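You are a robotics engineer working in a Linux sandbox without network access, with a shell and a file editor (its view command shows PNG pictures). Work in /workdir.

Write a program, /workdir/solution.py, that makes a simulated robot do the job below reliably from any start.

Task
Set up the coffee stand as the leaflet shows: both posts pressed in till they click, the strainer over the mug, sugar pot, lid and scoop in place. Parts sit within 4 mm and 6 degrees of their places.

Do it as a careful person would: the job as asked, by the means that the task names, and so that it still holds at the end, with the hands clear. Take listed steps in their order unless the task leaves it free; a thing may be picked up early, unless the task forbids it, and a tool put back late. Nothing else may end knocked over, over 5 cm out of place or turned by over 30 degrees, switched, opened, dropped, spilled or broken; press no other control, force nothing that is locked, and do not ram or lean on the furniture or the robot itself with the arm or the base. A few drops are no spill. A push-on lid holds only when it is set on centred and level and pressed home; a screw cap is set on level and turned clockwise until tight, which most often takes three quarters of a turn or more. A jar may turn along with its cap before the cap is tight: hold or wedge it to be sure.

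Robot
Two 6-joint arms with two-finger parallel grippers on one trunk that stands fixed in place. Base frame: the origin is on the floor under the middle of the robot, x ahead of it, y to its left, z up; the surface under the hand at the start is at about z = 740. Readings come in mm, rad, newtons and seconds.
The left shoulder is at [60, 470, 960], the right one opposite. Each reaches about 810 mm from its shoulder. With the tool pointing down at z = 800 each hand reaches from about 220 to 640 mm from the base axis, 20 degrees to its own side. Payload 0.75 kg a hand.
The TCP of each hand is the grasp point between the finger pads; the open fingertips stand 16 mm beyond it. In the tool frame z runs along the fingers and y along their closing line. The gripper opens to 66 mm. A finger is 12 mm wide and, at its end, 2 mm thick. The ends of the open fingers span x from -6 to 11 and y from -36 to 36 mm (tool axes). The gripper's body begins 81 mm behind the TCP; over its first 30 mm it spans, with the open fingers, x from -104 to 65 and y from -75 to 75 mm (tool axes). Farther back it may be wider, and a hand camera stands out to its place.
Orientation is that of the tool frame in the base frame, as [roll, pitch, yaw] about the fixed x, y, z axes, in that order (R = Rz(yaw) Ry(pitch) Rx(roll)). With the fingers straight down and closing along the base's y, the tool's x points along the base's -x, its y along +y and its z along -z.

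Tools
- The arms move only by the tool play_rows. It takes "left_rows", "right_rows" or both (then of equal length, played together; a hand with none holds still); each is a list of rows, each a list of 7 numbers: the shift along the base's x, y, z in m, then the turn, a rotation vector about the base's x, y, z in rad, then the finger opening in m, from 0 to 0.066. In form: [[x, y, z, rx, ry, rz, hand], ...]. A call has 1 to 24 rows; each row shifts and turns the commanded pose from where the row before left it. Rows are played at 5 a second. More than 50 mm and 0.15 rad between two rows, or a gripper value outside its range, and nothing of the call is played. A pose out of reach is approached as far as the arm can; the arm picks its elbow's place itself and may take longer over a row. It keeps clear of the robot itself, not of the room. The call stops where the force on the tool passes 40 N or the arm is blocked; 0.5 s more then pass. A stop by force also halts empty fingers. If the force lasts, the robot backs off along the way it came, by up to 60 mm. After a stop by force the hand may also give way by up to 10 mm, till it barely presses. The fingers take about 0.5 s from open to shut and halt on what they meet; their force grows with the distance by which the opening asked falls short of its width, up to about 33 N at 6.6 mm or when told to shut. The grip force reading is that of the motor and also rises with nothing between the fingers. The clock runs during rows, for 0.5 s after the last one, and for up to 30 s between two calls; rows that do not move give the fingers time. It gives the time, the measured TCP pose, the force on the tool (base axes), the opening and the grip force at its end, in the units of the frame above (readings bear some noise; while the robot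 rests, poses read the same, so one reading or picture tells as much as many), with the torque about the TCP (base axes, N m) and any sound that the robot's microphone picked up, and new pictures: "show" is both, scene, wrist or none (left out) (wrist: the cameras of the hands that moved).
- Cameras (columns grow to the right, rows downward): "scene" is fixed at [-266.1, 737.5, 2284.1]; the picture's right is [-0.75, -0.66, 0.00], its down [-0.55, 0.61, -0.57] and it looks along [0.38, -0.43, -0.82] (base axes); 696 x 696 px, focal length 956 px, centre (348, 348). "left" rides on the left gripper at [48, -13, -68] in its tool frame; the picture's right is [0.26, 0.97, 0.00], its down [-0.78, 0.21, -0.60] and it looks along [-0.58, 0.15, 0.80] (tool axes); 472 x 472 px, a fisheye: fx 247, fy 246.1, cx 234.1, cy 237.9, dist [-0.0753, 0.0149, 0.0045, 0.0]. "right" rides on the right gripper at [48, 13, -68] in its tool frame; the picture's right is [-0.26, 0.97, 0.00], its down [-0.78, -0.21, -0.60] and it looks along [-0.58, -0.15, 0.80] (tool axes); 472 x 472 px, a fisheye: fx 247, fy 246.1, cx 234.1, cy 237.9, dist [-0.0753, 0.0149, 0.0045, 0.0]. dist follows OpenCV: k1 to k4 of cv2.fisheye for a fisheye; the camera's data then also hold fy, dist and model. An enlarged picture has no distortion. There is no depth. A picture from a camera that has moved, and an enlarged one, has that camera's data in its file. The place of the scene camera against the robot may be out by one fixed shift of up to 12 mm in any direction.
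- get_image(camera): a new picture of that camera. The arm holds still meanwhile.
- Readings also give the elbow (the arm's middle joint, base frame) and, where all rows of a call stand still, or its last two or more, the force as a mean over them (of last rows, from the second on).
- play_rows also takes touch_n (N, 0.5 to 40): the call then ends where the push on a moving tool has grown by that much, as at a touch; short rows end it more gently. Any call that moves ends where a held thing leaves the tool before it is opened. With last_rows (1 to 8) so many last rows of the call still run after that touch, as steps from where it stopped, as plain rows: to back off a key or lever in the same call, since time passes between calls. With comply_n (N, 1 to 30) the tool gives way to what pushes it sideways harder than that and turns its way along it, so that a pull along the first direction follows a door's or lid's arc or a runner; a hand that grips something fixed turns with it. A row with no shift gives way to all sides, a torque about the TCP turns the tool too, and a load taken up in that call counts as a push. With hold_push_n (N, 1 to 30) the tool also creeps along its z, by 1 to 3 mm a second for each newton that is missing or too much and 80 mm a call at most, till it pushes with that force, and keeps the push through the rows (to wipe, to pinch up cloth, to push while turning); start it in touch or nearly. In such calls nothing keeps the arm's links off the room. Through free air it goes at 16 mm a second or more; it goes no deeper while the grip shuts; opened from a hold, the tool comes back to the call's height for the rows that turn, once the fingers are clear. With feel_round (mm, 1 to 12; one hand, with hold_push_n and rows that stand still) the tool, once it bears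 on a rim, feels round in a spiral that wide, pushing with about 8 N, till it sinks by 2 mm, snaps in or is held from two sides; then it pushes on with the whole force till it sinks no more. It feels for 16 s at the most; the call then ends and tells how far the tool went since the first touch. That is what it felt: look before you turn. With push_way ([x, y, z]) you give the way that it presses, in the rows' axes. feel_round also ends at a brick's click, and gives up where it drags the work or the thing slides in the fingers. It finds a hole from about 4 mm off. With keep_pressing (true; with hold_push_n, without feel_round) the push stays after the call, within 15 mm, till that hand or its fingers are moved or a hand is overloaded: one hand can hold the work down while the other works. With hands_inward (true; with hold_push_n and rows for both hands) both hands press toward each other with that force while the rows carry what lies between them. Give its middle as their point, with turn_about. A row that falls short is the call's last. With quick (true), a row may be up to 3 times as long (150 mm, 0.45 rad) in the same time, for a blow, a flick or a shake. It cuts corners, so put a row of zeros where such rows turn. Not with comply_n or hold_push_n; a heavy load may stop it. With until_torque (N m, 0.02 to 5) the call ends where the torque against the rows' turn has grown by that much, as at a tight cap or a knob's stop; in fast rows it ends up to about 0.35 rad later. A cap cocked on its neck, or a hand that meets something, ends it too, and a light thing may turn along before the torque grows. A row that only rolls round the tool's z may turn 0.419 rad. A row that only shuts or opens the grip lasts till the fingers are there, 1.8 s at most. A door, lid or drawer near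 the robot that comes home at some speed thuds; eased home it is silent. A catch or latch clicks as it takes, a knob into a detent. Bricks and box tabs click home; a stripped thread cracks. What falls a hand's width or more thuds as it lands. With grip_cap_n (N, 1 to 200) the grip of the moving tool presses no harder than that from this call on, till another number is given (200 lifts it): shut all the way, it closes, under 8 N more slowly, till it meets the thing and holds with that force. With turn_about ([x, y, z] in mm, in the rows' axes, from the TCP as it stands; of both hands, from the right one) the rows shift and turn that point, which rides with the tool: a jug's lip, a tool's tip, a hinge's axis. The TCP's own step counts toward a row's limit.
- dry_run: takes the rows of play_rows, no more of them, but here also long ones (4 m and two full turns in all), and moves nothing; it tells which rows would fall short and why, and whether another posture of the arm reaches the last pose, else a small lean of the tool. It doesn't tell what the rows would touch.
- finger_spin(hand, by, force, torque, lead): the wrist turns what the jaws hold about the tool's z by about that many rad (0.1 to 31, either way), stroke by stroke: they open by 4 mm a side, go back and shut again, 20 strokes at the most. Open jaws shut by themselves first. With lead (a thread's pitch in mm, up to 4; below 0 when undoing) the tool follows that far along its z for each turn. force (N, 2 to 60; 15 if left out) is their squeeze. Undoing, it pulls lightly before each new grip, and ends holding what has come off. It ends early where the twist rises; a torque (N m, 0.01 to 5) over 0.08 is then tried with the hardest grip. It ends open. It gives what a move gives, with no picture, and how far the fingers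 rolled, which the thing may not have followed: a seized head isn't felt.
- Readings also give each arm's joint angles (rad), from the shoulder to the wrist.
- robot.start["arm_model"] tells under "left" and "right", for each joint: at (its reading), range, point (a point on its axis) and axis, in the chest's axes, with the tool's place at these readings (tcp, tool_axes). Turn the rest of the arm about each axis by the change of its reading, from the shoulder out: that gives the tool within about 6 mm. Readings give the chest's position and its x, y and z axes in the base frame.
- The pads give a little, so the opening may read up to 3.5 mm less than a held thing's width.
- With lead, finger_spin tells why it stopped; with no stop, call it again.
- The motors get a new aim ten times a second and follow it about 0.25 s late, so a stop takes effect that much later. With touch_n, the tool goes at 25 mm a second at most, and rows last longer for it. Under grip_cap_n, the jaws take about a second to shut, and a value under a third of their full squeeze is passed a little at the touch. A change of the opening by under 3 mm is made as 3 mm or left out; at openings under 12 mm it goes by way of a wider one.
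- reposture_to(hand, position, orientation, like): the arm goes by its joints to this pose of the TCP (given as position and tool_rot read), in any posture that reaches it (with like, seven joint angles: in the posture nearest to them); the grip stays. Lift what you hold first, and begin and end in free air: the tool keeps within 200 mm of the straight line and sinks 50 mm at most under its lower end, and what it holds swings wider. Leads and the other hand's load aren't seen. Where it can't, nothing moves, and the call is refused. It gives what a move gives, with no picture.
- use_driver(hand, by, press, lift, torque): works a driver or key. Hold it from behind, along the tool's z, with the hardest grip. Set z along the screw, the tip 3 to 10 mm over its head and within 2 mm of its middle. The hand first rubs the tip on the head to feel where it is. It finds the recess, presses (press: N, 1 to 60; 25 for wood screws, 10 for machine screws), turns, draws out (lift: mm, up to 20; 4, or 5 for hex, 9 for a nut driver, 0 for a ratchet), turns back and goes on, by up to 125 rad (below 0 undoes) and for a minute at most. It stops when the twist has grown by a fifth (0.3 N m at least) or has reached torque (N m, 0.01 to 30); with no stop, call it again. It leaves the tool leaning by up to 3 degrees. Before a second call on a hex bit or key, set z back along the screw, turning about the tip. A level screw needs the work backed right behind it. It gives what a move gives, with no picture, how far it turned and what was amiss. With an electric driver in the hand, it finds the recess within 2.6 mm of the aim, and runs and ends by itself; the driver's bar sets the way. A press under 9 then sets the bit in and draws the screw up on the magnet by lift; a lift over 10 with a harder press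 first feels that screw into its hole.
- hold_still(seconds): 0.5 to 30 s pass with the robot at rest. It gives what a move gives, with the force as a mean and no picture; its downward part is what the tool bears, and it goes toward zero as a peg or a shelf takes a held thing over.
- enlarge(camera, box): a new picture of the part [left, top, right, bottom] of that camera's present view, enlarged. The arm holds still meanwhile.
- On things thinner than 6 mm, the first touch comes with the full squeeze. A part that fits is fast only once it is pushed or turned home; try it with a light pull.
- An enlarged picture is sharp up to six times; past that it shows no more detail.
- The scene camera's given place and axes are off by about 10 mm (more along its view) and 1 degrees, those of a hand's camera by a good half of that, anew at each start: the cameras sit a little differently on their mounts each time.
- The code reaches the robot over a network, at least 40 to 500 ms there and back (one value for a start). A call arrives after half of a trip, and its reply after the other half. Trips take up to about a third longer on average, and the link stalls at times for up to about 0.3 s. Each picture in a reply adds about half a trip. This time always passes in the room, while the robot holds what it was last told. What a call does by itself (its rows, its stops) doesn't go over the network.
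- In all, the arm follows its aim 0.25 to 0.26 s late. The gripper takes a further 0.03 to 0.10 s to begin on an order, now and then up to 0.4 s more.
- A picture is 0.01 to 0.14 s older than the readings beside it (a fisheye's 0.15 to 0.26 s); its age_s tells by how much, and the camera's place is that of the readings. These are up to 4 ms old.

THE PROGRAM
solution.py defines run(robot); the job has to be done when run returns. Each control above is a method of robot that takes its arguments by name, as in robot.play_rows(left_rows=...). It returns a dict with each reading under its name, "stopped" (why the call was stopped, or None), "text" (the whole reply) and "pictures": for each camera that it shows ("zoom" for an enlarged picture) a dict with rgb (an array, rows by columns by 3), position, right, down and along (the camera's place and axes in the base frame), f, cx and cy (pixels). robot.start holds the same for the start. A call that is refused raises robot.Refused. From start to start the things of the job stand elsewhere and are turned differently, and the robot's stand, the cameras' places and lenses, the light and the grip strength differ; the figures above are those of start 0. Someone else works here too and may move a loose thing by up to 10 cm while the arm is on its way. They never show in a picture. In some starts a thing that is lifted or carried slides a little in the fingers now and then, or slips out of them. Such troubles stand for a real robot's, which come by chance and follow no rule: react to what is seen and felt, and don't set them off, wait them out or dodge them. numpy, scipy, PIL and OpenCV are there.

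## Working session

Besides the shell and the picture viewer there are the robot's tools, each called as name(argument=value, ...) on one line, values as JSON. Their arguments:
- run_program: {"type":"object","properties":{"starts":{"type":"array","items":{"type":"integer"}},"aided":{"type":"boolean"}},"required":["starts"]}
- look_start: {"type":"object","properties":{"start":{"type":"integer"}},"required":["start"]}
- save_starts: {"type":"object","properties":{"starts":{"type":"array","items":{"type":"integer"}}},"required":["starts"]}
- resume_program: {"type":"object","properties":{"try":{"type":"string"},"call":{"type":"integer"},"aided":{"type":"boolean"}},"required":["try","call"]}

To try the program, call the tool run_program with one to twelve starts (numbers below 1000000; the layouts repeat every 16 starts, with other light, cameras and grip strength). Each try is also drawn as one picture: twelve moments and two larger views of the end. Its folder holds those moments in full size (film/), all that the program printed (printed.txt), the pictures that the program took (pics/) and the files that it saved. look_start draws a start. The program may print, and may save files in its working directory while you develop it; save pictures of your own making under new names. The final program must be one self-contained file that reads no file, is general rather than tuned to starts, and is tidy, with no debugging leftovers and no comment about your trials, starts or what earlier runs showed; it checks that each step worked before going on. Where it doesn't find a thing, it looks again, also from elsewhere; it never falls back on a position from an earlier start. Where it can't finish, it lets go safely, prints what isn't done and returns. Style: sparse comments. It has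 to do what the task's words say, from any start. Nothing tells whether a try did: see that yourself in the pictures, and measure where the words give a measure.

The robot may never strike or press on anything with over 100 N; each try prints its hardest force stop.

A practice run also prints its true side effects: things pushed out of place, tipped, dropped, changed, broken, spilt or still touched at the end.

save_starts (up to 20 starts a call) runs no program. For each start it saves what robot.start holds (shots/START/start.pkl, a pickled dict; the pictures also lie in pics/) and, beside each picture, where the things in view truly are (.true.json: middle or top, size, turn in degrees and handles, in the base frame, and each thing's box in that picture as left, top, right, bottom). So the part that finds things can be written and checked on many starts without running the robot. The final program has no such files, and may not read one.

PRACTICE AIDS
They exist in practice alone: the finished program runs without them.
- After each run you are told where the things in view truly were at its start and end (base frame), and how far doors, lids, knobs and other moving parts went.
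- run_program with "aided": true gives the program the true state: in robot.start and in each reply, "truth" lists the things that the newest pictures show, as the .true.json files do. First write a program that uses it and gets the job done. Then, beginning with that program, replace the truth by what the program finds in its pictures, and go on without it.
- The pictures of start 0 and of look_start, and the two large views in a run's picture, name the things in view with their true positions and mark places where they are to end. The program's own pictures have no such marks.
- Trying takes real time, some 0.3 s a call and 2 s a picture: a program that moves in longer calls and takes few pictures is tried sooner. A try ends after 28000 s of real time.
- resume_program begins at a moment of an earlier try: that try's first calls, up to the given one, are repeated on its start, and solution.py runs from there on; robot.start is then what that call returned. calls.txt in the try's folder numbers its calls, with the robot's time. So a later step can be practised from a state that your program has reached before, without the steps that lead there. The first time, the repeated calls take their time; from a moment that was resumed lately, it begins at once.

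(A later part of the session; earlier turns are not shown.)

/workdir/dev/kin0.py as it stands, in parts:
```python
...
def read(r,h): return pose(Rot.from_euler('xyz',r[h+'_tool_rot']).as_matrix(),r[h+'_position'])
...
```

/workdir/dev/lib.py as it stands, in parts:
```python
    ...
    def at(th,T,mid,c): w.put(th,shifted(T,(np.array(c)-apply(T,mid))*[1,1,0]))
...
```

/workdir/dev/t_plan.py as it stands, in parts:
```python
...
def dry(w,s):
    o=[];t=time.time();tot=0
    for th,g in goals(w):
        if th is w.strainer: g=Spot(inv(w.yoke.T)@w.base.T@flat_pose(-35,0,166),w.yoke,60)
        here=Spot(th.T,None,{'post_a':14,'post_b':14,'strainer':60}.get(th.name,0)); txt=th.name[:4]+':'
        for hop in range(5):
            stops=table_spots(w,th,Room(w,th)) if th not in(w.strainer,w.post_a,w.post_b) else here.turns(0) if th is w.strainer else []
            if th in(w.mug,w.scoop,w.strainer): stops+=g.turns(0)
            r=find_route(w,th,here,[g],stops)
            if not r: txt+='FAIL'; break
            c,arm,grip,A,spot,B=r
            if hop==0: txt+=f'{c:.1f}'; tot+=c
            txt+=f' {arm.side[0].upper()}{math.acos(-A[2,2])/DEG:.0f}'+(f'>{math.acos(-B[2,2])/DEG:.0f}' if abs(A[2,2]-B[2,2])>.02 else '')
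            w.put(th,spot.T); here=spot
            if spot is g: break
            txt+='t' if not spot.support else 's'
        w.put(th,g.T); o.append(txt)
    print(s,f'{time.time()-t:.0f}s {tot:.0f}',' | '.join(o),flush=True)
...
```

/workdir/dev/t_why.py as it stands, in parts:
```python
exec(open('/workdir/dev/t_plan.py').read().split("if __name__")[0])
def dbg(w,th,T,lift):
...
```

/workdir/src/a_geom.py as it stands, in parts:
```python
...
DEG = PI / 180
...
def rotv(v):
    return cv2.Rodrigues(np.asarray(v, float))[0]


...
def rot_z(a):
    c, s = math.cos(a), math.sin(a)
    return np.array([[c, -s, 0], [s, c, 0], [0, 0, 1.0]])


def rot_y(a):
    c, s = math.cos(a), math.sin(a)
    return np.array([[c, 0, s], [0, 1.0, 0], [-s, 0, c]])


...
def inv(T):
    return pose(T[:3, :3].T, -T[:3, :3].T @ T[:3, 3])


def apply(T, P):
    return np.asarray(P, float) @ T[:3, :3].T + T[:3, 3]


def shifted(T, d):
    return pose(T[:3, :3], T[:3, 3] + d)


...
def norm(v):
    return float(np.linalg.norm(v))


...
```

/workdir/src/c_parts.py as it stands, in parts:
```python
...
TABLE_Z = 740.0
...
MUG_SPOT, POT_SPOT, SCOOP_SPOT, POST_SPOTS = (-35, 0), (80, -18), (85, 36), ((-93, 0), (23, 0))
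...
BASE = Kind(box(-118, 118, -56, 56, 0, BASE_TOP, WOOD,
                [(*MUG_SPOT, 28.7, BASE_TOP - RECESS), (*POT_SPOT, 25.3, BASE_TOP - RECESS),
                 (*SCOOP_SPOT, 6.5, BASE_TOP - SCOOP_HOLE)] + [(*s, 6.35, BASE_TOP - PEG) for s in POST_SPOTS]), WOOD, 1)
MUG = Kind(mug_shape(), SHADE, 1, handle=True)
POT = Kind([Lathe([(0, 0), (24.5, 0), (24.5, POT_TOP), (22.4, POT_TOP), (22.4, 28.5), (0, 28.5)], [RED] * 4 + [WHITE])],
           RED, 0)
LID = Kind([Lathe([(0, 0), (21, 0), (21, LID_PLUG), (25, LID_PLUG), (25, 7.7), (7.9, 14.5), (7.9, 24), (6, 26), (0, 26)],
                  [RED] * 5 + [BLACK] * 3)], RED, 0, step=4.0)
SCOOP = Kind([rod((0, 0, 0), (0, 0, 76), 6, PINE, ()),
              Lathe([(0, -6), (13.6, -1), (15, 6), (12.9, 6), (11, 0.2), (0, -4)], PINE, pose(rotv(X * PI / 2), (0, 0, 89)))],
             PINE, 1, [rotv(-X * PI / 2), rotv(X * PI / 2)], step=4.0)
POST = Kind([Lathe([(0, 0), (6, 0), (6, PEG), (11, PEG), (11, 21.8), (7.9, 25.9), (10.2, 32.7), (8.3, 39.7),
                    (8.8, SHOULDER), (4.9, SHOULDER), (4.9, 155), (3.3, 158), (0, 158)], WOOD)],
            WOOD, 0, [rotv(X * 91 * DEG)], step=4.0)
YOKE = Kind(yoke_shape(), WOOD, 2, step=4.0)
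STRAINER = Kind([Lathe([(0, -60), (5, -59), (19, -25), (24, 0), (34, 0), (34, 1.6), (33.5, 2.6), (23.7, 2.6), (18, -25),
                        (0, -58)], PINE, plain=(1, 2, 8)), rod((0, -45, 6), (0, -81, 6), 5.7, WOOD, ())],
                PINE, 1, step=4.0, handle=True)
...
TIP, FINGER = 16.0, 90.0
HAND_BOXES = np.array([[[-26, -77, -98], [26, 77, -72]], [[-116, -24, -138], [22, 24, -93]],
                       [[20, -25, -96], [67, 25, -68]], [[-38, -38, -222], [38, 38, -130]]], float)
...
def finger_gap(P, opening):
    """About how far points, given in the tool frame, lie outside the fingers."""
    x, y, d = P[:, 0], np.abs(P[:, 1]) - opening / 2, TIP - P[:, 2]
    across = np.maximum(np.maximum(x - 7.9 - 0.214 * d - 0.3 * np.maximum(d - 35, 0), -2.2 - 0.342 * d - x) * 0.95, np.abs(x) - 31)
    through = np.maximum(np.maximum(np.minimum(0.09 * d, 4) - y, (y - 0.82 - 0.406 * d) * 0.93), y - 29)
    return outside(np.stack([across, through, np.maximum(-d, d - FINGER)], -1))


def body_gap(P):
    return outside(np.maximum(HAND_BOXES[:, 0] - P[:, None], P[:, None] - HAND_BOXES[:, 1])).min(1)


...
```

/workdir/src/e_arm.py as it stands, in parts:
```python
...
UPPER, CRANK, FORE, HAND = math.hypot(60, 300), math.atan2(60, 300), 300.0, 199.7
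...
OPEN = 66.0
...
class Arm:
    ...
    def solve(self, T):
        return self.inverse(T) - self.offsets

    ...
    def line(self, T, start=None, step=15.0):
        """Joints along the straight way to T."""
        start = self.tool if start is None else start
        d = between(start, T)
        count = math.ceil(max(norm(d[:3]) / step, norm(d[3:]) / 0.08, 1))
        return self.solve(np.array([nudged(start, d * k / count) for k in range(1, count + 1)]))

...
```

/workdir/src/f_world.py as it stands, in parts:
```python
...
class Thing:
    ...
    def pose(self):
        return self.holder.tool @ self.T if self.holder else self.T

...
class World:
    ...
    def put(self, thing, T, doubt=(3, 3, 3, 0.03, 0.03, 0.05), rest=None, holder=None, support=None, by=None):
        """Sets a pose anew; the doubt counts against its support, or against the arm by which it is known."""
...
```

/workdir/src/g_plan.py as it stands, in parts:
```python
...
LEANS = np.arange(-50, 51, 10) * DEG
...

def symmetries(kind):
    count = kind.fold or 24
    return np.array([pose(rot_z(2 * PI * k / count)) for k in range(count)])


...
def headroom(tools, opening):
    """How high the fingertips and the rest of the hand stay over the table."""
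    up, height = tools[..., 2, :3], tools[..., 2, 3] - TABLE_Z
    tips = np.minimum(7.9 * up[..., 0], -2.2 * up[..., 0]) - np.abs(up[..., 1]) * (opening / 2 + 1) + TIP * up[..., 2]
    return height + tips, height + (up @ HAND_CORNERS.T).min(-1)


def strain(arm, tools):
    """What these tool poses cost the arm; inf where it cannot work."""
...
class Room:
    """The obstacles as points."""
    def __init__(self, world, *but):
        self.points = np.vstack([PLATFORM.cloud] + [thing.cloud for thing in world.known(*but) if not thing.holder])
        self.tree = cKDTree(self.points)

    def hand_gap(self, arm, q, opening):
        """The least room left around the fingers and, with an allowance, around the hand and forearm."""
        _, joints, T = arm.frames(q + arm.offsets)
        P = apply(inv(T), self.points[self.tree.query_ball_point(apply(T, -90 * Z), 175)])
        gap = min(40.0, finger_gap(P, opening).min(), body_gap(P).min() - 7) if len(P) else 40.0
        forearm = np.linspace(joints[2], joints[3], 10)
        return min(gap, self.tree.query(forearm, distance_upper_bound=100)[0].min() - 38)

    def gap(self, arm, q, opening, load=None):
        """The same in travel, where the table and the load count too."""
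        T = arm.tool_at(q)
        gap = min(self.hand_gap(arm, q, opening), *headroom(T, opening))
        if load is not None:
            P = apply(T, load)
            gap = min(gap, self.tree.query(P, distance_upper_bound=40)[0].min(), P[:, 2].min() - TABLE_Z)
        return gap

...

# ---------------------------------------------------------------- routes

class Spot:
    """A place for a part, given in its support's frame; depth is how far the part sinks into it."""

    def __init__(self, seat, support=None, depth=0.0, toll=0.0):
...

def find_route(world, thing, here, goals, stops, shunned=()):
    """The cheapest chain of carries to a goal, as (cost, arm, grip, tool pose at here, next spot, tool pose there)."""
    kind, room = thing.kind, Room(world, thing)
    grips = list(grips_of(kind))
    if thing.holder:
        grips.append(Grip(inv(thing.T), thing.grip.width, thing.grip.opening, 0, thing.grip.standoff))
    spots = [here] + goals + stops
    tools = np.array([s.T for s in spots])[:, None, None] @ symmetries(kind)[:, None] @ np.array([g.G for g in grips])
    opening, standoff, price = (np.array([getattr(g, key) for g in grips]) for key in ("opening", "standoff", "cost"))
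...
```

```bash
cd /workdir; python3 - <<'E'
p='src/g_plan.py'; s=open(p).read()
a=s.index('LEANS = '); b=s.index('def symmetries')
s=s[:a]+'''LEANS = np.array([0, 10, 20, 28, 35, 41, 46, 51, -10, -20, -28, -35, -41, -46, -51]) * DEG
ALL_LEANS = np.r_[LEANS, np.array([62, 75, 90, 110, 130, -62, -75, -90, -110, -130]) * DEG]
HAND_CORNERS = np.vstack([list(itertools.product(*limits.T)) for limits in HAND_BOXES])
HAND_PROBES = np.array([(x, y, -72) for x in (-26, 26) for y in range(-77, 78, 22)] + [(x, y, -93) for y in (-24, 0, 24)
                       for x in (-50, -72, -94, -116)] + [(x, y, -68) for x in (45, 67) for y in (-25, 0, 25)], np.float32)


class Grip:
    """The tool's pose in a part's frame, the width there, the opening to come with, and the way back till clear."""

    def __init__(self, G, width, opening, cost, standoff):
        self.G, self.width, self.opening, self.cost, self.standoff = G, width, opening, cost, standoff


def pinches(kind, centre, closing, down, width, depth, cost=0.0, leans=LEANS, spare=8.0, askew=0):
    """Grips across width whose fingertips reach depth past the centre, the tool leaning about the closing line.

    With askew there are also grips tipped sideways by that many degrees, which right the part as they shut."""
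    grips, opening, centre = [], min(OPEN, width + 2 * spare), np.array(centre, float)
    for lean, flip in itertools.product(leans, (1, -1)):
        y, z = flip * closing, rotv(closing * lean) @ down
        reach = min(TIP, (depth - 5 * abs(math.sin(lean))) / max(math.cos(lean), 1e-3))
        G = pose(np.array([np.cross(y, z), y, z]).T, centre + z * (reach - TIP) - 2 * np.cross(y, z))
        P = apply(inv(G), kind.cloud)
        free = finger_gap(np.vstack([P, P + 12 * Z]), opening).min() > 2 and finger_gap(P, width).min() > -2.5
        if reach > -1 and (free or kind is BASE) and body_gap(P).min() > 8:
            lane = (np.abs(P[:, 0]) < 25) & (np.abs(P[:, 1]) < opening / 2 + 15)
            standoff = max(30.0, TIP + 14 - P[lane, 2].min())
            grips.append(Grip(G, width, opening, cost, standoff))
            for tip in (askew, -askew) if askew and abs(lean) < 0.85 else ():
                swing = pose(rotv(np.cross(closing, down) * tip * DEG), centre - 1.5 * down) @ pose(p=-centre)
                grips.append(Grip(swing @ G, width, opening, cost + 2.5, standoff))
    return grips


def around(degrees):
    return rot_z(degrees * DEG)[:, 0]


@functools.lru_cache(None)
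def grips_of(kind):
    pinch, sets = functools.partial(pinches, kind), []
    if kind is BASE:
        sets = [pinch((MUG_SPOT[0], side * 42.3, 22), Y, -Z, 28, 3, spare=7) for side in (1, -1)]
        sets += [pinch((POT_SPOT[0], -49.6, 22), Y, -Z, 13, 3, 0.6, spare=7),
                 pinch((111.6, POT_SPOT[1], 22), X, -Z, 13, 3, 0.9, spare=7)]
    elif kind is MUG:
        sets = [pinch(42 * Z, around(a), -Z, 55.5, 15, abs(a) / 150, ALL_LEANS) for a in range(-60, 61, 15)]
        sets += [pinch(26.6 * around(a) + 50 * Z, around(a), -Z, 3, 7, 2, spare=7) for a in range(-45, 226, 15)]
    elif kind is POT:
        sets = [pinch(33 * Z, X, -Z, 49, 14, 0, ALL_LEANS, askew=10), pinch((23.4, 0, 41), X, -Z, 2.5, 7, 2, spare=7)]
    elif kind is LID:
        sets = [pinch(21 * Z, X, -Z, 15.8, 6, 0, ALL_LEANS, 7, 14)]
    elif kind is POST:
        sets = [pinch(z * Z, X, -Z, 17.2, 16, cost, ALL_LEANS) for z, cost in ((116, 0), (132, 0.3))]
        sets += [pinch(z * Z, X, Y, 17.2, 8, 0.8) for z in (80, 115)]
    elif kind is SCOOP:
        rolls = ((0, 5.2, 7), (12, 4.6, 5), (-12, 4.6, 5), (22, 3.7, 4.5), (-22, 3.7, 4.5), (32, 2.6, 4), (-32, 2.6, 4))
        sets = [pinch(z * Z, around(a + b), around(a + b + 90), 12, depth, abs(z - 45) / 60 + (a / 18) ** 2, spare=spare)
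                for z in (12, 32, 45, 58) for a, depth, spare in rolls for b in (0, 180)]
        sets += [pinch(89 * Z, X, -Z, 30, 12, 0.3, LEANS[np.abs(LEANS) < 0.75])]
        sets += [pinch(89 * Z, rot_y(a * DEG)[:, 0], side * Y, 30, 5.2, 1.5 + (side < 0), spare=7)
                 for a in (0, 20, -20, 40, -40, 55, -55) for side in (1, -1)]
    elif kind is YOKE:
        sets = [pinch(33.3 * around(a) + 6 * Z, around(a), -Z, 11.5, 4, 0.2 + abs(a - 90) / 60) for a in (90, 65, 115, 50, 130)]
        sets += [pinch((x, 0, 6), Y, -Z, 32, 4, (x - 50) / 50) for x in (54, 66)] + [pinch((51.8, 0, 6), X, -Z, 48.5, 4, 0.3)]
    elif kind is STRAINER:
        sets = [pinch((0, -62, 6), rot_y(a * DEG)[:, 0], -rot_y(a * DEG)[:, 2], 11.4, 12, abs(a) / 40, ALL_LEANS)
                for a in (0, 15, -15, 30, -30, 45, -45)]
    return sum(sets, [])


'''+s[b:]
s=s.replace("count = kind.fold or 24","count = kind.fold or 36")
s=s.replace('''        self.tree = cKDTree(self.points)

''','''        self.tree = cKDTree(self.points)

    @functools.cached_property
    def heights(self):
        heights = np.full((256, 400), TABLE_Z - 9, np.float32)
        np.maximum.at(heights, self.cells(self.points), self.points[:, 2])
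        return cv2.dilate(heights, cv2.getStructuringElement(cv2.MORPH_CROSS, (3, 3)))

    @staticmethod
    def cells(P):
        return np.clip(P[..., 0] / 4, 0, 255).astype(int), np.clip(P[..., 1] / 4 + 200, 0, 399).astype(int)

    def blocked(self, tools):
        """A quick test of many tool poses for those whose hand is plainly in something."""
        P = HAND_PROBES @ tools[:, :3, :3].transpose(0, 2, 1) + tools[:, None, :3, 3]
        return (P[..., 2] < self.heights[self.cells(P)] + 6).any(1)

''')
a=s.index('def find_route')
s=s[:a]+'''def grip_costs(world, room, spots, tools, grips):
    """For each arm, spot, symmetry and grip: the cost of coming, gripping and lifting there."""
    width, standoff, price = np.array([((g.opening + g.width) / 2, g.standoff, g.cost) for g in grips]).T
    tips, body = headroom(tools, width)
    cost = np.full((2, *tips.shape), np.inf, np.float32)
    n, s, k = np.nonzero((tips > -1) & (body > 11) & (tools[..., 2, 2] < 0.1))
    poses = np.repeat(tools[None, n, s, k], 3, 0)
    poses[1, :, :3, 3] -= poses[1, :, :3, 2] * standoff[k, None]
    poses[2, :, 2, 3] += np.array([spot.lift for spot in spots])[n]
    for a, arm in enumerate(world.arms):
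        i = np.flatnonzero(np.linalg.norm(poses[0, :, :3, 3] - HAND * poses[0, :, :3, 2] - arm.shoulder, axis=1) < 600)
        i = i[~room.blocked(poses[0, i]) & ~room.blocked(poses[1, i])]
        cost[a, n[i], s[i], k[i]] = strain(arm, poses[:, i]).max(0)
    return cost + (price / 2 + 0.06 * np.maximum(22 - body, 0)).astype(np.float32)


class Leg:
    """One carry: an arm takes a part at the tool pose pick and leaves it at spot, with the tool at drop."""

    def __init__(self, cost, arm, grip, pick, spot, drop):
        self.cost, self.arm, self.grip, self.pick, self.spot, self.drop = cost, arm, grip, pick, spot, drop


def find_route(world, thing, goals, stops, shunned=()):
    """The first leg of the cheapest chain of carries that brings the thing to a goal, with new grips at stops."""
    room, grips = Room(world, thing), list(grips_of(thing.kind))
    if thing.holder:
        grips.append(Grip(inv(thing.T), thing.grip.width, thing.grip.opening, 0, thing.grip.standoff))
    spots = [Spot(thing.pose, None, thing.depth)] + goals + stops
    tools = np.array([s.T for s in spots])[:, None, None] @ symmetries(thing.kind)[:, None] @ np.array([g.G for g in grips])
    cost = grip_costs(world, room, spots, tools, grips)
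    for arm, T in shunned:
        cost[world.arms.index(arm)] += 3 * (np.abs(tools - T) < [0.2, 0.2, 0.2, 25]).all((-1, -2))
    checked = np.zeros(cost.shape, bool)
    if thing.holder:
        cost[:, 0], checked[:, 0] = np.inf, True
        cost[world.arms.index(thing.holder), 0, 0, -1] = 0
    least, tolls = cost.min(2), np.array([s.toll for s in spots], np.float32)
    used = np.flatnonzero(np.isfinite(least).sum(1).max(0) > 1)
    fresh = np.where(used == len(grips_of(thing.kind)), np.inf, 0).astype(np.float32)
    for _ in range(600 if len(used) else 0):
        table = least[:, :, used]
        values = [np.where((np.arange(len(spots)) - 1) % len(spots) < len(goals), tolls, np.inf)]
        for _ in range(3 if stops else 0):
            onward = (table + values[-1][:, None]).min(1, keepdims=True) + fresh
            values.append(np.minimum(values[-1], (table + onward).min((0, 2)) + tolls + REGRIP))
            values[-1][0] = np.inf
        chain, node, total = [], 0, None
        while not 0 < node <= len(goals):
            arrive = table + values.pop()[:, None]
            options = table[:, node] + arrive.min(1) + (fresh if node else 0)
            a, k = np.unravel_index(options.argmin(), options.shape)
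            if not np.isfinite(options[a, k]):
                return None
            total, after = total or float(options[a, k]), arrive[a, :, k].argmin()
            chain += [(a, n, cost[a, n, :, used[k]].argmin(), used[k]) for n in (node, after)]
            node = after
        if all(checked[index] for index in chain):
            return Leg(total, world.arms[chain[0][0]], grips[chain[0][3]], tools[chain[0][1:]], spots[chain[1][1]],
                       tools[chain[1][1:]])
        for index in {index for index in chain if not checked[index]}:
            a, n, _, k = index
            arm, T, grip = world.arms[a], tools[index[1:]], grips[k]
            poses = [shifted(T, -T[:3, 2] * grip.standoff * part) for part in (0, 0.5, 1)] + [shifted(T, spots[n].lift * Z)]
            gap = min(room.hand_gap(arm, q, grip.opening) for q in arm.solve(np.array(poses)))
            cost[index] += 0.15 * max(12 - gap, 0) if gap > 2.5 else np.inf
            checked[index], least[a, n, k] = True, cost[a, n, :, k].min()
    return None
'''
s=s.replace('''# ---------------------------------------------------------------- routes
''','''# ---------------------------------------------------------------- routes

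REGRIP = 3.0

''')
open(p,'w').write(s)
p='dev/t_plan.py'; s=open(p).read()
s=s.replace("r=find_route(w,th,here,[g],stops)","r=find_route(w,th,[g],[])\n            if not r or r.cost>REGRIP+.3: r=find_route(w,th,[g],stops) or r")
s=s.replace("c,arm,grip,A,spot,B=r","c,arm,grip,A,spot,B=r.cost,r.arm,r.grip,r.pick,r.spot,r.drop")
s=s.replace("w.put(th,spot.T); here=spot","w.put(th,spot.T); here=spot; th.depth=spot.depth; txt+='*'*(grip.cost>1.4)")
open(p,'w').write(s)
E
export OMP_NUM_THREADS=1 OPENBLAS_NUM_THREADS=1; (python3 dev/t_plan.py 0 1 2 3 4 5 6 7 > /tmp/o1 2>&1 &  python3 dev/t_plan.py 8 9 10 11 12 13 14 15 > /tmp/o2 2>&1; wait; cat /tmp/o1 /tmp/o2)
```

```text
{'base': 98, 'mug': 684, 'pot': 118, 'lid': 90, 'post': 151, 'scoop': 1866, 'yoke': 166, 'strainer': 254} 4.215608835220337
0 5s 10 mug:1.5 L35 | pot:0.4 R28 | lid:0.1 R10 | scoo:7.2 L30t L35>57* | post:0.1 L10 | post:0.0 L10 | yoke:0.5 L26>20 | stra:0.3 R10
1 8s 12 mug:0.1 R10 | pot:0.3 R20 | lid:1.2 L35 | scoo:10.5 L12t L20t R46>44 | post:0.1 L10 | post:0.0 L0 | yoke:0.1 L10 | stra:0.1 R10
2 8s 18 mug:0.9 L28 | pot:0.1 R10 | lid:0.1 R10 | scoo:13.7 L32*t R35>57* | post:0.2 L20 | post:0.2 L20 | yoke:0.2 L5 | stra:2.5 R45
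3 3s 16 mug:1.0 R28 | pot:0.0 R0 | lid:FAIL | scoo:8.7 L22*t L35>64* | post:0.1 L10 | post:0.2 L20 | yoke:0.5 L19 | stra:5.6 R10t R46
4 3s 19 mug:6.6 R35*t L28 | pot:0.5 R28 | lid:0.5 R28 | scoo:4.2 R0t R41>49 | post:0.2 L20 | post:0.7 L35 | yoke:0.4 L20 | stra:5.4 R0t L46
5 2s 7 mug:1.2 L35 | pot:0.2 R20 | lid:0.2 R20 | scoo:FAIL | post:2.0 L46 | post:0.4 L28 | yoke:1.4 L36 | stra:1.4 R43
6 2s 9 mug:1.5 R41 | pot:1.6 L41 | lid:1.3 L41 | scoo:FAIL | post:0.7 L35 | post:0.4 L28 | yoke:1.2 L28>35 | stra:2.0 R31
7 1s 17 mug:1.6 R41 | pot:0.3 L20 | lid:1.3 R35 | scoo:7.0 L22*t L37>55 | post:0.0 L10 | post:0.4 L28 | yoke:0.4 L5 | stra:5.9 R46s L41
{'base': 98, 'mug': 684, 'pot': 118, 'lid': 90, 'post': 151, 'scoop': 1866, 'yoke': 166, 'strainer': 254} 4.602838516235352
8 4s 10 mug:0.2 R20 | pot:2.2 R35 | lid:0.1 R10 | scoo:FAIL | post:0.4 L28 | post:2.1 L46 | yoke:0.9 L35>28 | stra:4.5 R0t R38
9 2s 10 mug:0.8 R28 | pot:0.5 R28 | lid:0.6 R35 | scoo:6.5 L20t R28>62* | post:0.8 L35 | post:0.1 L10 | yoke:0.3 L20 | stra:0.5 R18
10 1s 10 mug:0.2 L10 | pot:0.4 L28 | lid:3.4 R0t L28 | scoo:2.5 L46>44 | post:0.2 L20 | post:0.0 L10 | yoke:0.4 L14>20 | stra:2.9 L40
11 1s 17 mug:0.0 L0 | pot:5.3 R20*t L0 | lid:3.2 R20t L0 | scoo:2.4 L37>55 | post:0.0 L0 | post:0.1 L10 | yoke:0.2 L10 | stra:5.7 R10t L51
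12 3s 3 mug:0.2 R10 | pot:0.0 R10 | lid:0.1 R10 | scoo:FAIL | post:0.5 L28 | post:FAIL | yoke:1.1 L35 | stra:1.5 R38
13 2s 22 mug:1.1 L35 | pot:3.4 R10t L20 | lid:3.4 R0t L20 | scoo:8.8 L28*t L35>57* | post:0.3 L20 | post:0.1 L10 | yoke:0.5 L19 | stra:4.5 R28t L35
14 2s 15 mug:2.3 L46 | pot:0.0 L10 | lid:3.1 R0t L10 | scoo:7.8 L41>60*s L10 | post:0.1 L10 | post:0.0 L10 | yoke:0.3 L20 | stra:1.6 R38
15 6s 12 mug:1.3 R41 | pot:0.1 R10 | lid:0.1 R10 | scoo:3.3 L41>52* | post:0.2 L20 | post:0.2 L20 | yoke:0.9 L35 | stra:5.9 R36s L10
```

```bash
cd /workdir && ls -la . src dev && wc -l src/*.py && cat src/a_geom.py src/b_shape.py src/c_parts.py
```

```text
.:
total 120
drwxr-xr-x 10 agent agent  4096 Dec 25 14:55 .
drwxr-xr-x 22 root  root   4096 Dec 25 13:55 ..
-rw-r--r--  1 agent agent    31 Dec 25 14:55 .gitignore
drwxr-xr-x  2 agent agent  4096 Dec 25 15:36 dev
drwxr-xr-x  2 agent agent  4096 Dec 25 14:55 dev_old
drwxr-xr-x  2 agent agent  4096 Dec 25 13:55 pics
drwxr-xr-x 40 agent agent  4096 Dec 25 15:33 runs
drwxr-xr-x 18 agent agent  4096 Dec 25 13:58 shots
-rw-r--r--  1 agent agent 71328 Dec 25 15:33 solution.py
drwxr-xr-x  2 agent agent  4096 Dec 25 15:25 src
drwxr-xr-x  2 agent agent  4096 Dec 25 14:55 src_old
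drwxr-xr-x  3 agent agent  4096 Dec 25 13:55 start0

dev:
total 108
drwxr-xr-x  2 agent agent 4096 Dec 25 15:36 .
drwxr-xr-x 10 agent agent 4096 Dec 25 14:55 ..
-rw-r--r--  1 agent agent 2663 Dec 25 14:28 base.py
-rw-r--r--  1 agent agent 1844 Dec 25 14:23 bundle.py
-rw-r--r--  1 agent agent 1509 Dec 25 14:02 e1.py
-rw-r--r--  1 agent agent 1659 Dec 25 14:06 e2.py
-rw-r--r--  1 agent agent 1727 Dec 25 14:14 e3.py
-rw-r--r--  1 agent agent 2473 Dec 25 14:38 e4.py
-rw-r--r--  1 agent agent 1351 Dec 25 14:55 e5.py
-rw-r--r--  1 agent agent  326 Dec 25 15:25 e6.py
-rw-r--r--  1 agent agent 1119 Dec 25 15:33 e7.py
-rw-r--r--  1 agent agent 1366 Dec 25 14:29 fing.py
-rw-r--r--  1 agent agent 1124 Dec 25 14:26 fitshape.py
-rw-r--r--  1 agent agent 4421 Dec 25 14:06 kin0.py
-rw-r--r--  1 agent agent 4535 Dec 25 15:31 lib.py
-rw-r--r--  1 agent agent  789 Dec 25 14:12 mont.py
-rw-r--r--  1 agent agent  292 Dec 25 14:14 rect.py
-rw-r--r--  1 agent agent 3248 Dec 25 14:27 shapes0.py
-rw-r--r--  1 agent agent  444 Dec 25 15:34 t_hand.py
-rw-r--r--  1 agent agent 1105 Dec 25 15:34 t_hand2.py
-rw-r--r--  1 agent agent 1033 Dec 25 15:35 t_hand3.py
-rw-r--r--  1 agent agent  641 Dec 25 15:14 t_mug.py
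-rw-r--r--  1 agent agent 1888 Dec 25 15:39 t_plan.py
-rw-r--r--  1 agent agent 1422 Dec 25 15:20 t_survey.py
-rw-r--r--  1 agent agent 1288 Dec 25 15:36 t_why.py

src:
total 100
drwxr-xr-x  2 agent agent  4096 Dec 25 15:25 .
drwxr-xr-x 10 agent agent  4096 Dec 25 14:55 ..
-rw-r--r--  1 agent agent  2038 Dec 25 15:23 a_geom.py
-rw-r--r--  1 agent agent  8442 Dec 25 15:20 b_shape.py
-rw-r--r--  1 agent agent  5224 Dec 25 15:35 c_parts.py
-rw-r--r--  1 agent agent 10539 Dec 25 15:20 d_view.py
-rw-r--r--  1 agent agent  9192 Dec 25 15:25 e_arm.py
-rw-r--r--  1 agent agent 18952 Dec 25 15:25 f_world.py
-rw-r--r--  1 agent agent 16453 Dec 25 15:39 g_plan.py
-rw-r--r--  1 agent agent  2040 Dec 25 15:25 h_job.py
   98 src/a_geom.py
  179 src/b_shape.py
   92 src/c_parts.py
  217 src/d_view.py
  187 src/e_arm.py
  366 src/f_world.py
  297 src/g_plan.py
   44 src/h_job.py
 1480 total
"""Sets up the coffee stand: plans each move on a model of the table, guides it by the hand cameras."""
import functools
import itertools
import math

import cv2
import numpy as np
from scipy import fft
from scipy.spatial import ConvexHull, cKDTree
from scipy.spatial.transform import Rotation

PI = math.pi
DEG = PI / 180
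X, Y, Z = np.eye(3)
DOWN = np.diag([-1.0, 1.0, -1.0])


# ---------------------------------------------------------------- poses

def rotv(v):
    return cv2.Rodrigues(np.asarray(v, float))[0]


def logr(R):
    return Rotation.from_matrix(R).as_rotvec()


def rot_z(a):
    c, s = math.cos(a), math.sin(a)
    return np.array([[c, -s, 0], [s, c, 0], [0, 0, 1.0]])


def rot_y(a):
    c, s = math.cos(a), math.sin(a)
    return np.array([[c, 0, s], [0, 1.0, 0], [-s, 0, c]])


def pose(R=None, p=(0, 0, 0)):
    T = np.eye(4)
    if R is not None:
        T[:3, :3] = R
    T[:3, 3] = p
    return T


def flat_pose(x, y, z, yaw=0.0):
    return pose(rot_z(yaw), (x, y, z))


def inv(T):
    return pose(T[:3, :3].T, -T[:3, :3].T @ T[:3, 3])


def apply(T, P):
    return np.asarray(P, float) @ T[:3, :3].T + T[:3, 3]


def shifted(T, d):
    return pose(T[:3, :3], T[:3, 3] + d)


def nudged(T, x):
    """T moved by x[:3] and turned by x[3:] about its own origin, both in world axes."""
    return pose(rotv(x[3:]) @ T[:3, :3], T[:3, 3] + x[:3])


def between(A, B):
    return np.r_[B[:3, 3] - A[:3, 3], logr(B[:3, :3] @ A[:3, :3].T)]


def norm(v):
    return float(np.linalg.norm(v))


def unit(v):
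    v = np.asarray(v, float)
    return v / (np.linalg.norm(v, axis=-1, keepdims=True) + 1e-12)


def wrap(a):
    return (a + PI) % (2 * PI) - PI


def yaw_of(T):
    return math.atan2(T[1, 0] - T[0, 1], T[0, 0] + T[1, 1])


def tilt_of(T):
    return math.acos(min(1.0, max(-1.0, T[2, 2])))


def turn_between(a, b):
    c = np.cross(a, b)
    if norm(c) < 1e-9 and np.dot(a, b) < 0:
        return rotv(PI * unit(np.cross(a, [0.6, 0.8, 0.01])))
    return rotv(unit(c) * math.atan2(norm(c), np.dot(a, b)))


# ---------------------------------------------------------------- shapes

TABLE, WOOD, PINE, RED, WHITE, BLACK, NAVY, HOLE, STEEL, SHADE = range(10)


class Lathe:
    """A body of revolution about z; the profile runs with the material on its left."""

    def __init__(self, profile, paint, at=None, solid=True, plain=()):
        self.prof = np.array(profile, float)
        self.at = np.eye(4) if at is None else at
        self.solid, self.plain = solid, plain
        self.paint = np.broadcast_to(paint, len(profile) - 1)
        self.a, self.d = self.prof[:-1], np.diff(self.prof, axis=0)
        self.len2 = (self.d ** 2).sum(1)
        n = unit(self.d[:, ::-1] * [1, -1])
        n[np.abs(n[:, 0]) < 1e-4, 0] = 1e-4
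        self.n, self.c = n, (n * self.a).sum(1)
        lo, hi = self.prof[:, 1].min(), self.prof[:, 1].max()
        self.mid = np.array([0, 0, (lo + hi) / 2])
        self.radius = math.hypot(self.prof[:, 0].max(), (hi - lo) / 2)

    def hit(self, o, D):
        nr, nz = self.n.T
        e = self.c - nz * o[2]
        A = np.outer(D[:, 0] ** 2 + D[:, 1] ** 2, nr ** 2) - np.outer(D[:, 2] ** 2, nz ** 2) + 1e-15
        B = np.outer(D[:, :2] @ o[:2], nr ** 2) + np.outer(D[:, 2], e * nz)
        disc = B * B - A * (nr ** 2 * (o[:2] @ o[:2]) - e * e)
        root = np.sqrt(np.maximum(disc, 0))
        t = np.stack([(-B - root) / A, (-B + root) / A])
        z = o[2] + t * D[:, 2:]
        r = np.hypot(o[0] + t * D[:, :1], o[1] + t * D[:, 1:2])
        u = ((r - self.a[:, 0]) * self.d[:, 0] + (z - self.a[:, 1]) * self.d[:, 1]) / self.len2
        ok = (disc >= 0) & (t > 1) & (u >= 0) & (u <= 1) & (np.abs(nr * r + nz * z - self.c) < 0.05)
        t = np.where(ok, t, np.inf).min(0)
        k = t.argmin(1)
        t = t[np.arange(len(D)), k]
        out = unit(o[:2] + np.minimum(t, 1e4)[:, None] * D[:, :2])
        return t, self.paint[k], np.c_[out * nr[k, None], nz[k]]

    def edges(self, eye, step):
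        P, W = [], []
        for i, (r, z) in enumerate(self.prof):
            inner = 0 < i < len(self.n)
            if r < 0.5 or i in self.plain or (inner and self.n[i - 1] @ self.n[i] > 0.97
                                              and self.paint[i - 1] == self.paint[i]):
                continue
            a = np.linspace(0, 2 * PI, max(12, int(2 * PI * r / step)), endpoint=False)
            P.append(np.c_[r * np.cos(a), r * np.sin(a), z + 0 * a])
            W.append(np.c_[-np.sin(a), np.cos(a), 0 * a])
        far, way = math.hypot(eye[0], eye[1]) + 1e-9, math.atan2(eye[1], eye[0])
        for a, d, n, c in zip(self.a, self.d, self.n, self.c):
            cos = (c - n[1] * eye[2]) / (n[0] * far)
            if n[0] > 0.05 and abs(cos) < 1:
                count = max(1, int(norm(d) / step + 0.5))
                line = a + np.outer((np.arange(count) + 0.5) / count, d)
                for phi in (way - math.acos(cos), way + math.acos(cos)):
                    spread = np.array([[math.cos(phi), math.sin(phi), 0], [0, 0, 1]])
                    P.append(line @ spread)
                    W.append(np.tile(unit(d) @ spread, (count, 1)))
        return P, W

    def surface(self, step):
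        rings = [a + d * u for a, d in zip(self.a, self.d) for u in np.arange(0, 1, 1 / math.ceil(norm(d) / step))]
        turns = [np.linspace(0, 2 * PI, int(2 * PI * r / step) + 3, endpoint=False) for r, _ in rings]
        return np.vstack([np.c_[r * np.cos(a), r * np.sin(a), z + 0 * a] for (r, z), a in zip(rings, turns)])

    def distance(self, P):
        q = np.c_[np.hypot(P[:, 0], P[:, 1]), P[:, 2]][:, None] - self.a
        u = np.clip((q * self.d).sum(2) / self.len2, 0, 1)
        gap = np.sqrt(((q - u[..., None] * self.d) ** 2).sum(2).min(1))
        v = q[..., 1] / np.where(self.d[:, 1] == 0, 1e-12, self.d[:, 1])
        inside = ((v >= 0) & (v < 1) & (v * self.d[:, 0] > q[..., 0])).sum(1) % 2
        return np.where(inside, -gap, gap)


class Block:
    """A convex body, with round holes (x, y, r, floor z) sunk along its z."""

    def __init__(self, corners, paint, at=None, holes=(), solid=True):
        self.corners = np.array(corners, float)
        self.at = np.eye(4) if at is None else at
        self.paint, self.holes, self.solid = paint, holes, solid
        hull = ConvexHull(self.corners)
        eq = hull.equations
        self.planes = eq[np.unique(eq.round(5), axis=0, return_index=True)[1]]
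        self.lines = sorted({tuple(sorted(np.delete(s, k))) for i, s in enumerate(hull.simplices) for k in range(3)
                             if eq[i, :3] @ eq[hull.neighbors[i, k], :3] < 0.9999})
        self.mid = (self.corners.min(0) + self.corners.max(0)) / 2
        self.radius = np.linalg.norm(self.corners - self.mid, axis=1).max()

    def hit(self, o, D):
        slope = D @ self.planes[:, :3].T + 1e-12
        t = -(self.planes[:, :3] @ o + self.planes[:, 3]) / slope
        enter = np.where(slope < 0, t, -np.inf)
        k, near = enter.argmax(1), enter.max(1)
        ok = (near < np.where(slope > 0, t, np.inf).min(1)) & (near > 1)
        for x, y, r, _ in self.holes:
            ok &= np.hypot(o[0] + near * D[:, 0] - x, o[1] + near * D[:, 1] - y) > r
        return np.where(ok, near, np.inf), np.full(len(D), self.paint), self.planes[k, :3]

    def edges(self, eye, step):
        P, W = [], []
        for i, j in self.lines:
            a, d = self.corners[i], self.corners[j] - self.corners[i]
            count = max(1, int(norm(d) / step + 0.5))
            P.append(a + np.outer((np.arange(count) + 0.5) / count, d))
            W.append(np.tile(unit(d), (count, 1)))
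        return P, W

    def surface(self, step):
        grid = np.arange(-self.radius, self.radius, step * 1.2)
        grid = np.stack(np.meshgrid(grid, grid, 0), -1).reshape(-1, 3)
        P = [self.corners] + self.edges(None, step)[0]
        for n, c in zip(self.planes[:, :3], self.planes[:, 3]):
            face = self.mid - n * (n @ self.mid + c) + grid @ turn_between(Z, n).T
            P.append(face[self.distance(face) < 1e-3])
        return np.vstack(P)

    def distance(self, P):
        d = (P @ self.planes[:, :3].T + self.planes[:, 3]).max(1)
        for x, y, r, floor in self.holes:
            d = np.maximum(d, np.minimum(r - np.hypot(P[:, 0] - x, P[:, 1] - y), P[:, 2] - floor))
        return d


def box(x0, x1, y0, y1, z0, z1, paint, holes=()):
    parts = [Block(list(itertools.product((x0, x1), (y0, y1), (z0, z1))), paint, holes=holes)]
    for x, y, r, floor in holes:
        wall = [(r, z1), (r, max(floor, z0))] + [(0, floor)] * (floor > z0)
        deep = z1 - max(floor, z0) > r
        parts.append(Lathe(wall, HOLE if deep else paint, pose(p=(x, y, 0)), solid=False,
                           plain=(1,) * (deep and floor > z0)))
    return parts


def rod(a, b, r, paint, plain=(1, 2)):
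    d = np.subtract(b, a)
    return Lathe([(0, 0), (r, 0), (r, norm(d)), (0, norm(d))], paint, pose(turn_between(Z, unit(d)), a), plain=plain)


def cast(bodies, eye, D):
    """First hits of rays on (parts, pose) bodies: distance, paint, normal and the body's number."""
    t = np.full(len(D), np.inf)
    paint, normal, owner = np.zeros(len(D), int), np.zeros((len(D), 3)), np.full(len(D), -1)
    for number, (parts, T) in enumerate(bodies):
        for part in parts:
            F = T @ part.at
            mid = apply(F, part.mid) - eye
            near = np.flatnonzero(mid @ mid - np.maximum(D @ mid, 0) ** 2 < part.radius ** 2 + 1)
            if len(near):
                s, p, n = part.hit((eye - F[:3, 3]) @ F[:3, :3], D[near] @ F[:3, :3])
                first = s < t[near]
                k = near[first]
                t[k], paint[k], normal[k], owner[k] = s[first], p[first], n[first] @ F[:3, :3].T, number
    return t, paint, normal, owner


def edge_points(parts, eye, step):
    P, W = [], []
    for part in parts:
        p, w = part.edges(apply(inv(part.at), eye), step)
        if p:
            P.append(apply(part.at, np.vstack(p)))
            W.append(np.vstack(w) @ part.at[:3, :3].T)
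    return np.vstack(P), np.vstack(W)


def distance(parts, T, P, within=1e9):
    d = np.full(len(P), float(within))
    for part in parts:
        if part.solid:
            L = apply(inv(T @ part.at), P)
            near = ((L - part.mid) ** 2).sum(1) < (part.radius + within) ** 2
            if near.any():
                d[near] = np.minimum(d[near], part.distance(L[near]))
    return d




# ---------------------------------------------------------------- the parts

TABLE_Z = 740.0
BASE_TOP, RECESS, PEG, SCOOP_HOLE = 24.0, 6.0, 14.0, 14.0
MUG_SPOT, POT_SPOT, SCOOP_SPOT, POST_SPOTS = (-35, 0), (80, -18), (85, 36), ((-93, 0), (23, 0))
POT_TOP, LID_PLUG, SHOULDER, YOKE_TOP, BEAKER_TOP, BLOCK_TOP = 46.0, 5.5, 144.0, 12.0, 80.0, 22.0
BLOCK_SPOTS, SOCK = (-60, 0, 60), 60.0


class Kind:
    """A shape with its main paint, its symmetry about z (0: round) and the ways in which it rests on the table."""

    def __init__(self, shape, paint, fold, rests=(np.eye(3),), step=5.0, handle=False):
        self.shape, self.paint, self.fold, self.handle = shape, paint, fold, shape[1:] if handle else []
        self.cloud = np.vstack([apply(part.at, part.surface(step)) for part in shape])
        self.mid = (self.cloud.min(0) + self.cloud.max(0)) / 2
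        self.radius = np.linalg.norm(self.cloud - self.mid, axis=1).max()
        self.hull = self.cloud[ConvexHull(self.cloud).vertices]
        self.rests = [pose(R, (0, 0, TABLE_Z - (self.hull @ R[2]).min())) for R in rests]


def mug_shape():
    wall = [(0, 0), (26, 0), (27.4, 1.3), (27.4, 53.8), (28.1, 55), (27.3, 56), (25.7, 56), (24.9, 55), (25.9, 53.8),
            (25.9, 3), (0, 3)]
    handle = [(0, -27.4, 17.5), (0, -44, 22.6), (0, -44, 43.2), (0, -39.3, 47.9), (0, -27.4, 47.9)]
    return ([Lathe(wall, [WHITE] * 3 + [NAVY, NAVY, WHITE, NAVY, NAVY, SHADE, SHADE])]
            + [rod(a, b, 2.7, NAVY) for a, b in zip(handle, handle[1:])])


def yoke_shape():
    ring = Lathe([(27.7, 0), (39, 0), (39, YOKE_TOP), (27.7, YOKE_TOP), (27.7, 0)], WOOD, plain=(4,))
    return ([ring] + box(33, 76, -16, 16, 0, YOKE_TOP, WOOD, [(58, 0, 5.9, -9)])
            + box(-76, -33, -16, 16, 0, YOKE_TOP, WOOD, [(-58, 0, 5.9, -9)]))


BASE = Kind(box(-118, 118, -56, 56, 0, BASE_TOP, WOOD,
                [(*MUG_SPOT, 28.7, BASE_TOP - RECESS), (*POT_SPOT, 25.3, BASE_TOP - RECESS),
                 (*SCOOP_SPOT, 6.5, BASE_TOP - SCOOP_HOLE)] + [(*s, 6.35, BASE_TOP - PEG) for s in POST_SPOTS]), WOOD, 1)
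MUG = Kind(mug_shape(), SHADE, 1, handle=True)
POT = Kind([Lathe([(0, 0), (24.5, 0), (24.5, POT_TOP), (22.4, POT_TOP), (22.4, 28.5), (0, 28.5)], [RED] * 4 + [WHITE])],
           RED, 0)
LID = Kind([Lathe([(0, 0), (21, 0), (21, LID_PLUG), (25, LID_PLUG), (25, 7.7), (7.9, 14.5), (7.9, 24), (6, 26), (0, 26)],
                  [RED] * 5 + [BLACK] * 3)], RED, 0, step=4.0)
SCOOP = Kind([rod((0, 0, 0), (0, 0, 76), 6, PINE, ()),
              Lathe([(0, -6), (13.6, -1), (15, 6), (12.9, 6), (11, 0.2), (0, -4)], PINE, pose(rotv(X * PI / 2), (0, 0, 89)))],
             PINE, 1, [rotv(-X * PI / 2), rotv(X * PI / 2)], step=4.0)
POST = Kind([Lathe([(0, 0), (6, 0), (6, PEG), (11, PEG), (11, 21.8), (7.9, 25.9), (10.2, 32.7), (8.3, 39.7),
                    (8.8, SHOULDER), (4.9, SHOULDER), (4.9, 155), (3.3, 158), (0, 158)], WOOD)],
            WOOD, 0, [rotv(X * 91 * DEG)], step=4.0)
YOKE = Kind(yoke_shape(), WOOD, 2, step=4.0)
STRAINER = Kind([Lathe([(0, -60), (5, -59), (19, -25), (24, 0), (34, 0), (34, 1.6), (33.5, 2.6), (23.7, 2.6), (18, -25),
                        (0, -58)], PINE, plain=(1, 2, 8)), rod((0, -45, 6), (0, -81, 6), 5.7, WOOD, ())],
                PINE, 1, step=4.0, handle=True)
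BEAKER = Kind([Lathe([(0, 0), (32, 0), (32, BEAKER_TOP), (30, BEAKER_TOP), (30, 2), (0, 2)], STEEL)], STEEL, 0, step=7.0)
BLOCK = Kind(box(-90, 90, -30, 30, 0, BLOCK_TOP, PINE, [(x, 0, 6.8, 8) for x in BLOCK_SPOTS]), PINE, 2, step=7.0)
REST = Kind(box(-51, -39.4, -30, 30, 0, 12, PINE) + box(39.4, 51, -30, 30, 0, 12, PINE)
            + box(-39.4, 39.4, -8, 8, 0, 5.2, PINE), PINE, 2, step=4.0)
LEAFLET = Kind([Block([(x, y, z) for x, z in ((-130, 0), (0, 266), (130, 0)) for y in (-210, 210)], WHITE)], WHITE, 2,
               step=18.0)
PLATFORM = Kind(box(120, 200, -640, 640, 760, 840, BLACK), BLACK, 2, step=18.0)

TIP, FINGER = 16.0, 90.0
HAND_BOXES = np.array([[[-26, -77, -98], [26, 77, -72]], [[-116, -24, -138], [22, 24, -93]],
                       [[20, -25, -96], [67, 25, -68]], [[-38, -38, -222], [38, 38, -130]]], float)


def finger_corners(opening, side, near, far):
    return [(x, side * (opening / 2 + y), TIP - d) for d in (near, far)
            for x in (7.9 + 0.214 * d, -2.2 - 0.342 * d) for y in (0.09 * d - 0.14, 0.82 + 0.406 * d)]


@functools.lru_cache(64)
def fingers(opening, near=0, far=FINGER):
    return [Block(finger_corners(opening, side, near, far), BLACK) for side in (1, -1)]


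def finger_gap(P, opening):
    """About how far points, given in the tool frame, lie outside the fingers."""
    x, y, d = P[:, 0], np.abs(P[:, 1]) - opening / 2, TIP - P[:, 2]
    across = np.maximum(np.maximum(x - 7.9 - 0.214 * d - 0.3 * np.maximum(d - 35, 0), -2.2 - 0.342 * d - x) * 0.95, np.abs(x) - 31)
    through = np.maximum(np.maximum(np.minimum(0.09 * d, 4) - y, (y - 0.82 - 0.406 * d) * 0.93), y - 29)
    return outside(np.stack([across, through, np.maximum(-d, d - FINGER)], -1))


def body_gap(P):
    return outside(np.maximum(HAND_BOXES[:, 0] - P[:, None], P[:, None] - HAND_BOXES[:, 1])).min(1)


def outside(excess):
    return np.linalg.norm(np.maximum(excess, 0), axis=-1) + np.minimum(excess.max(-1), 0)
```

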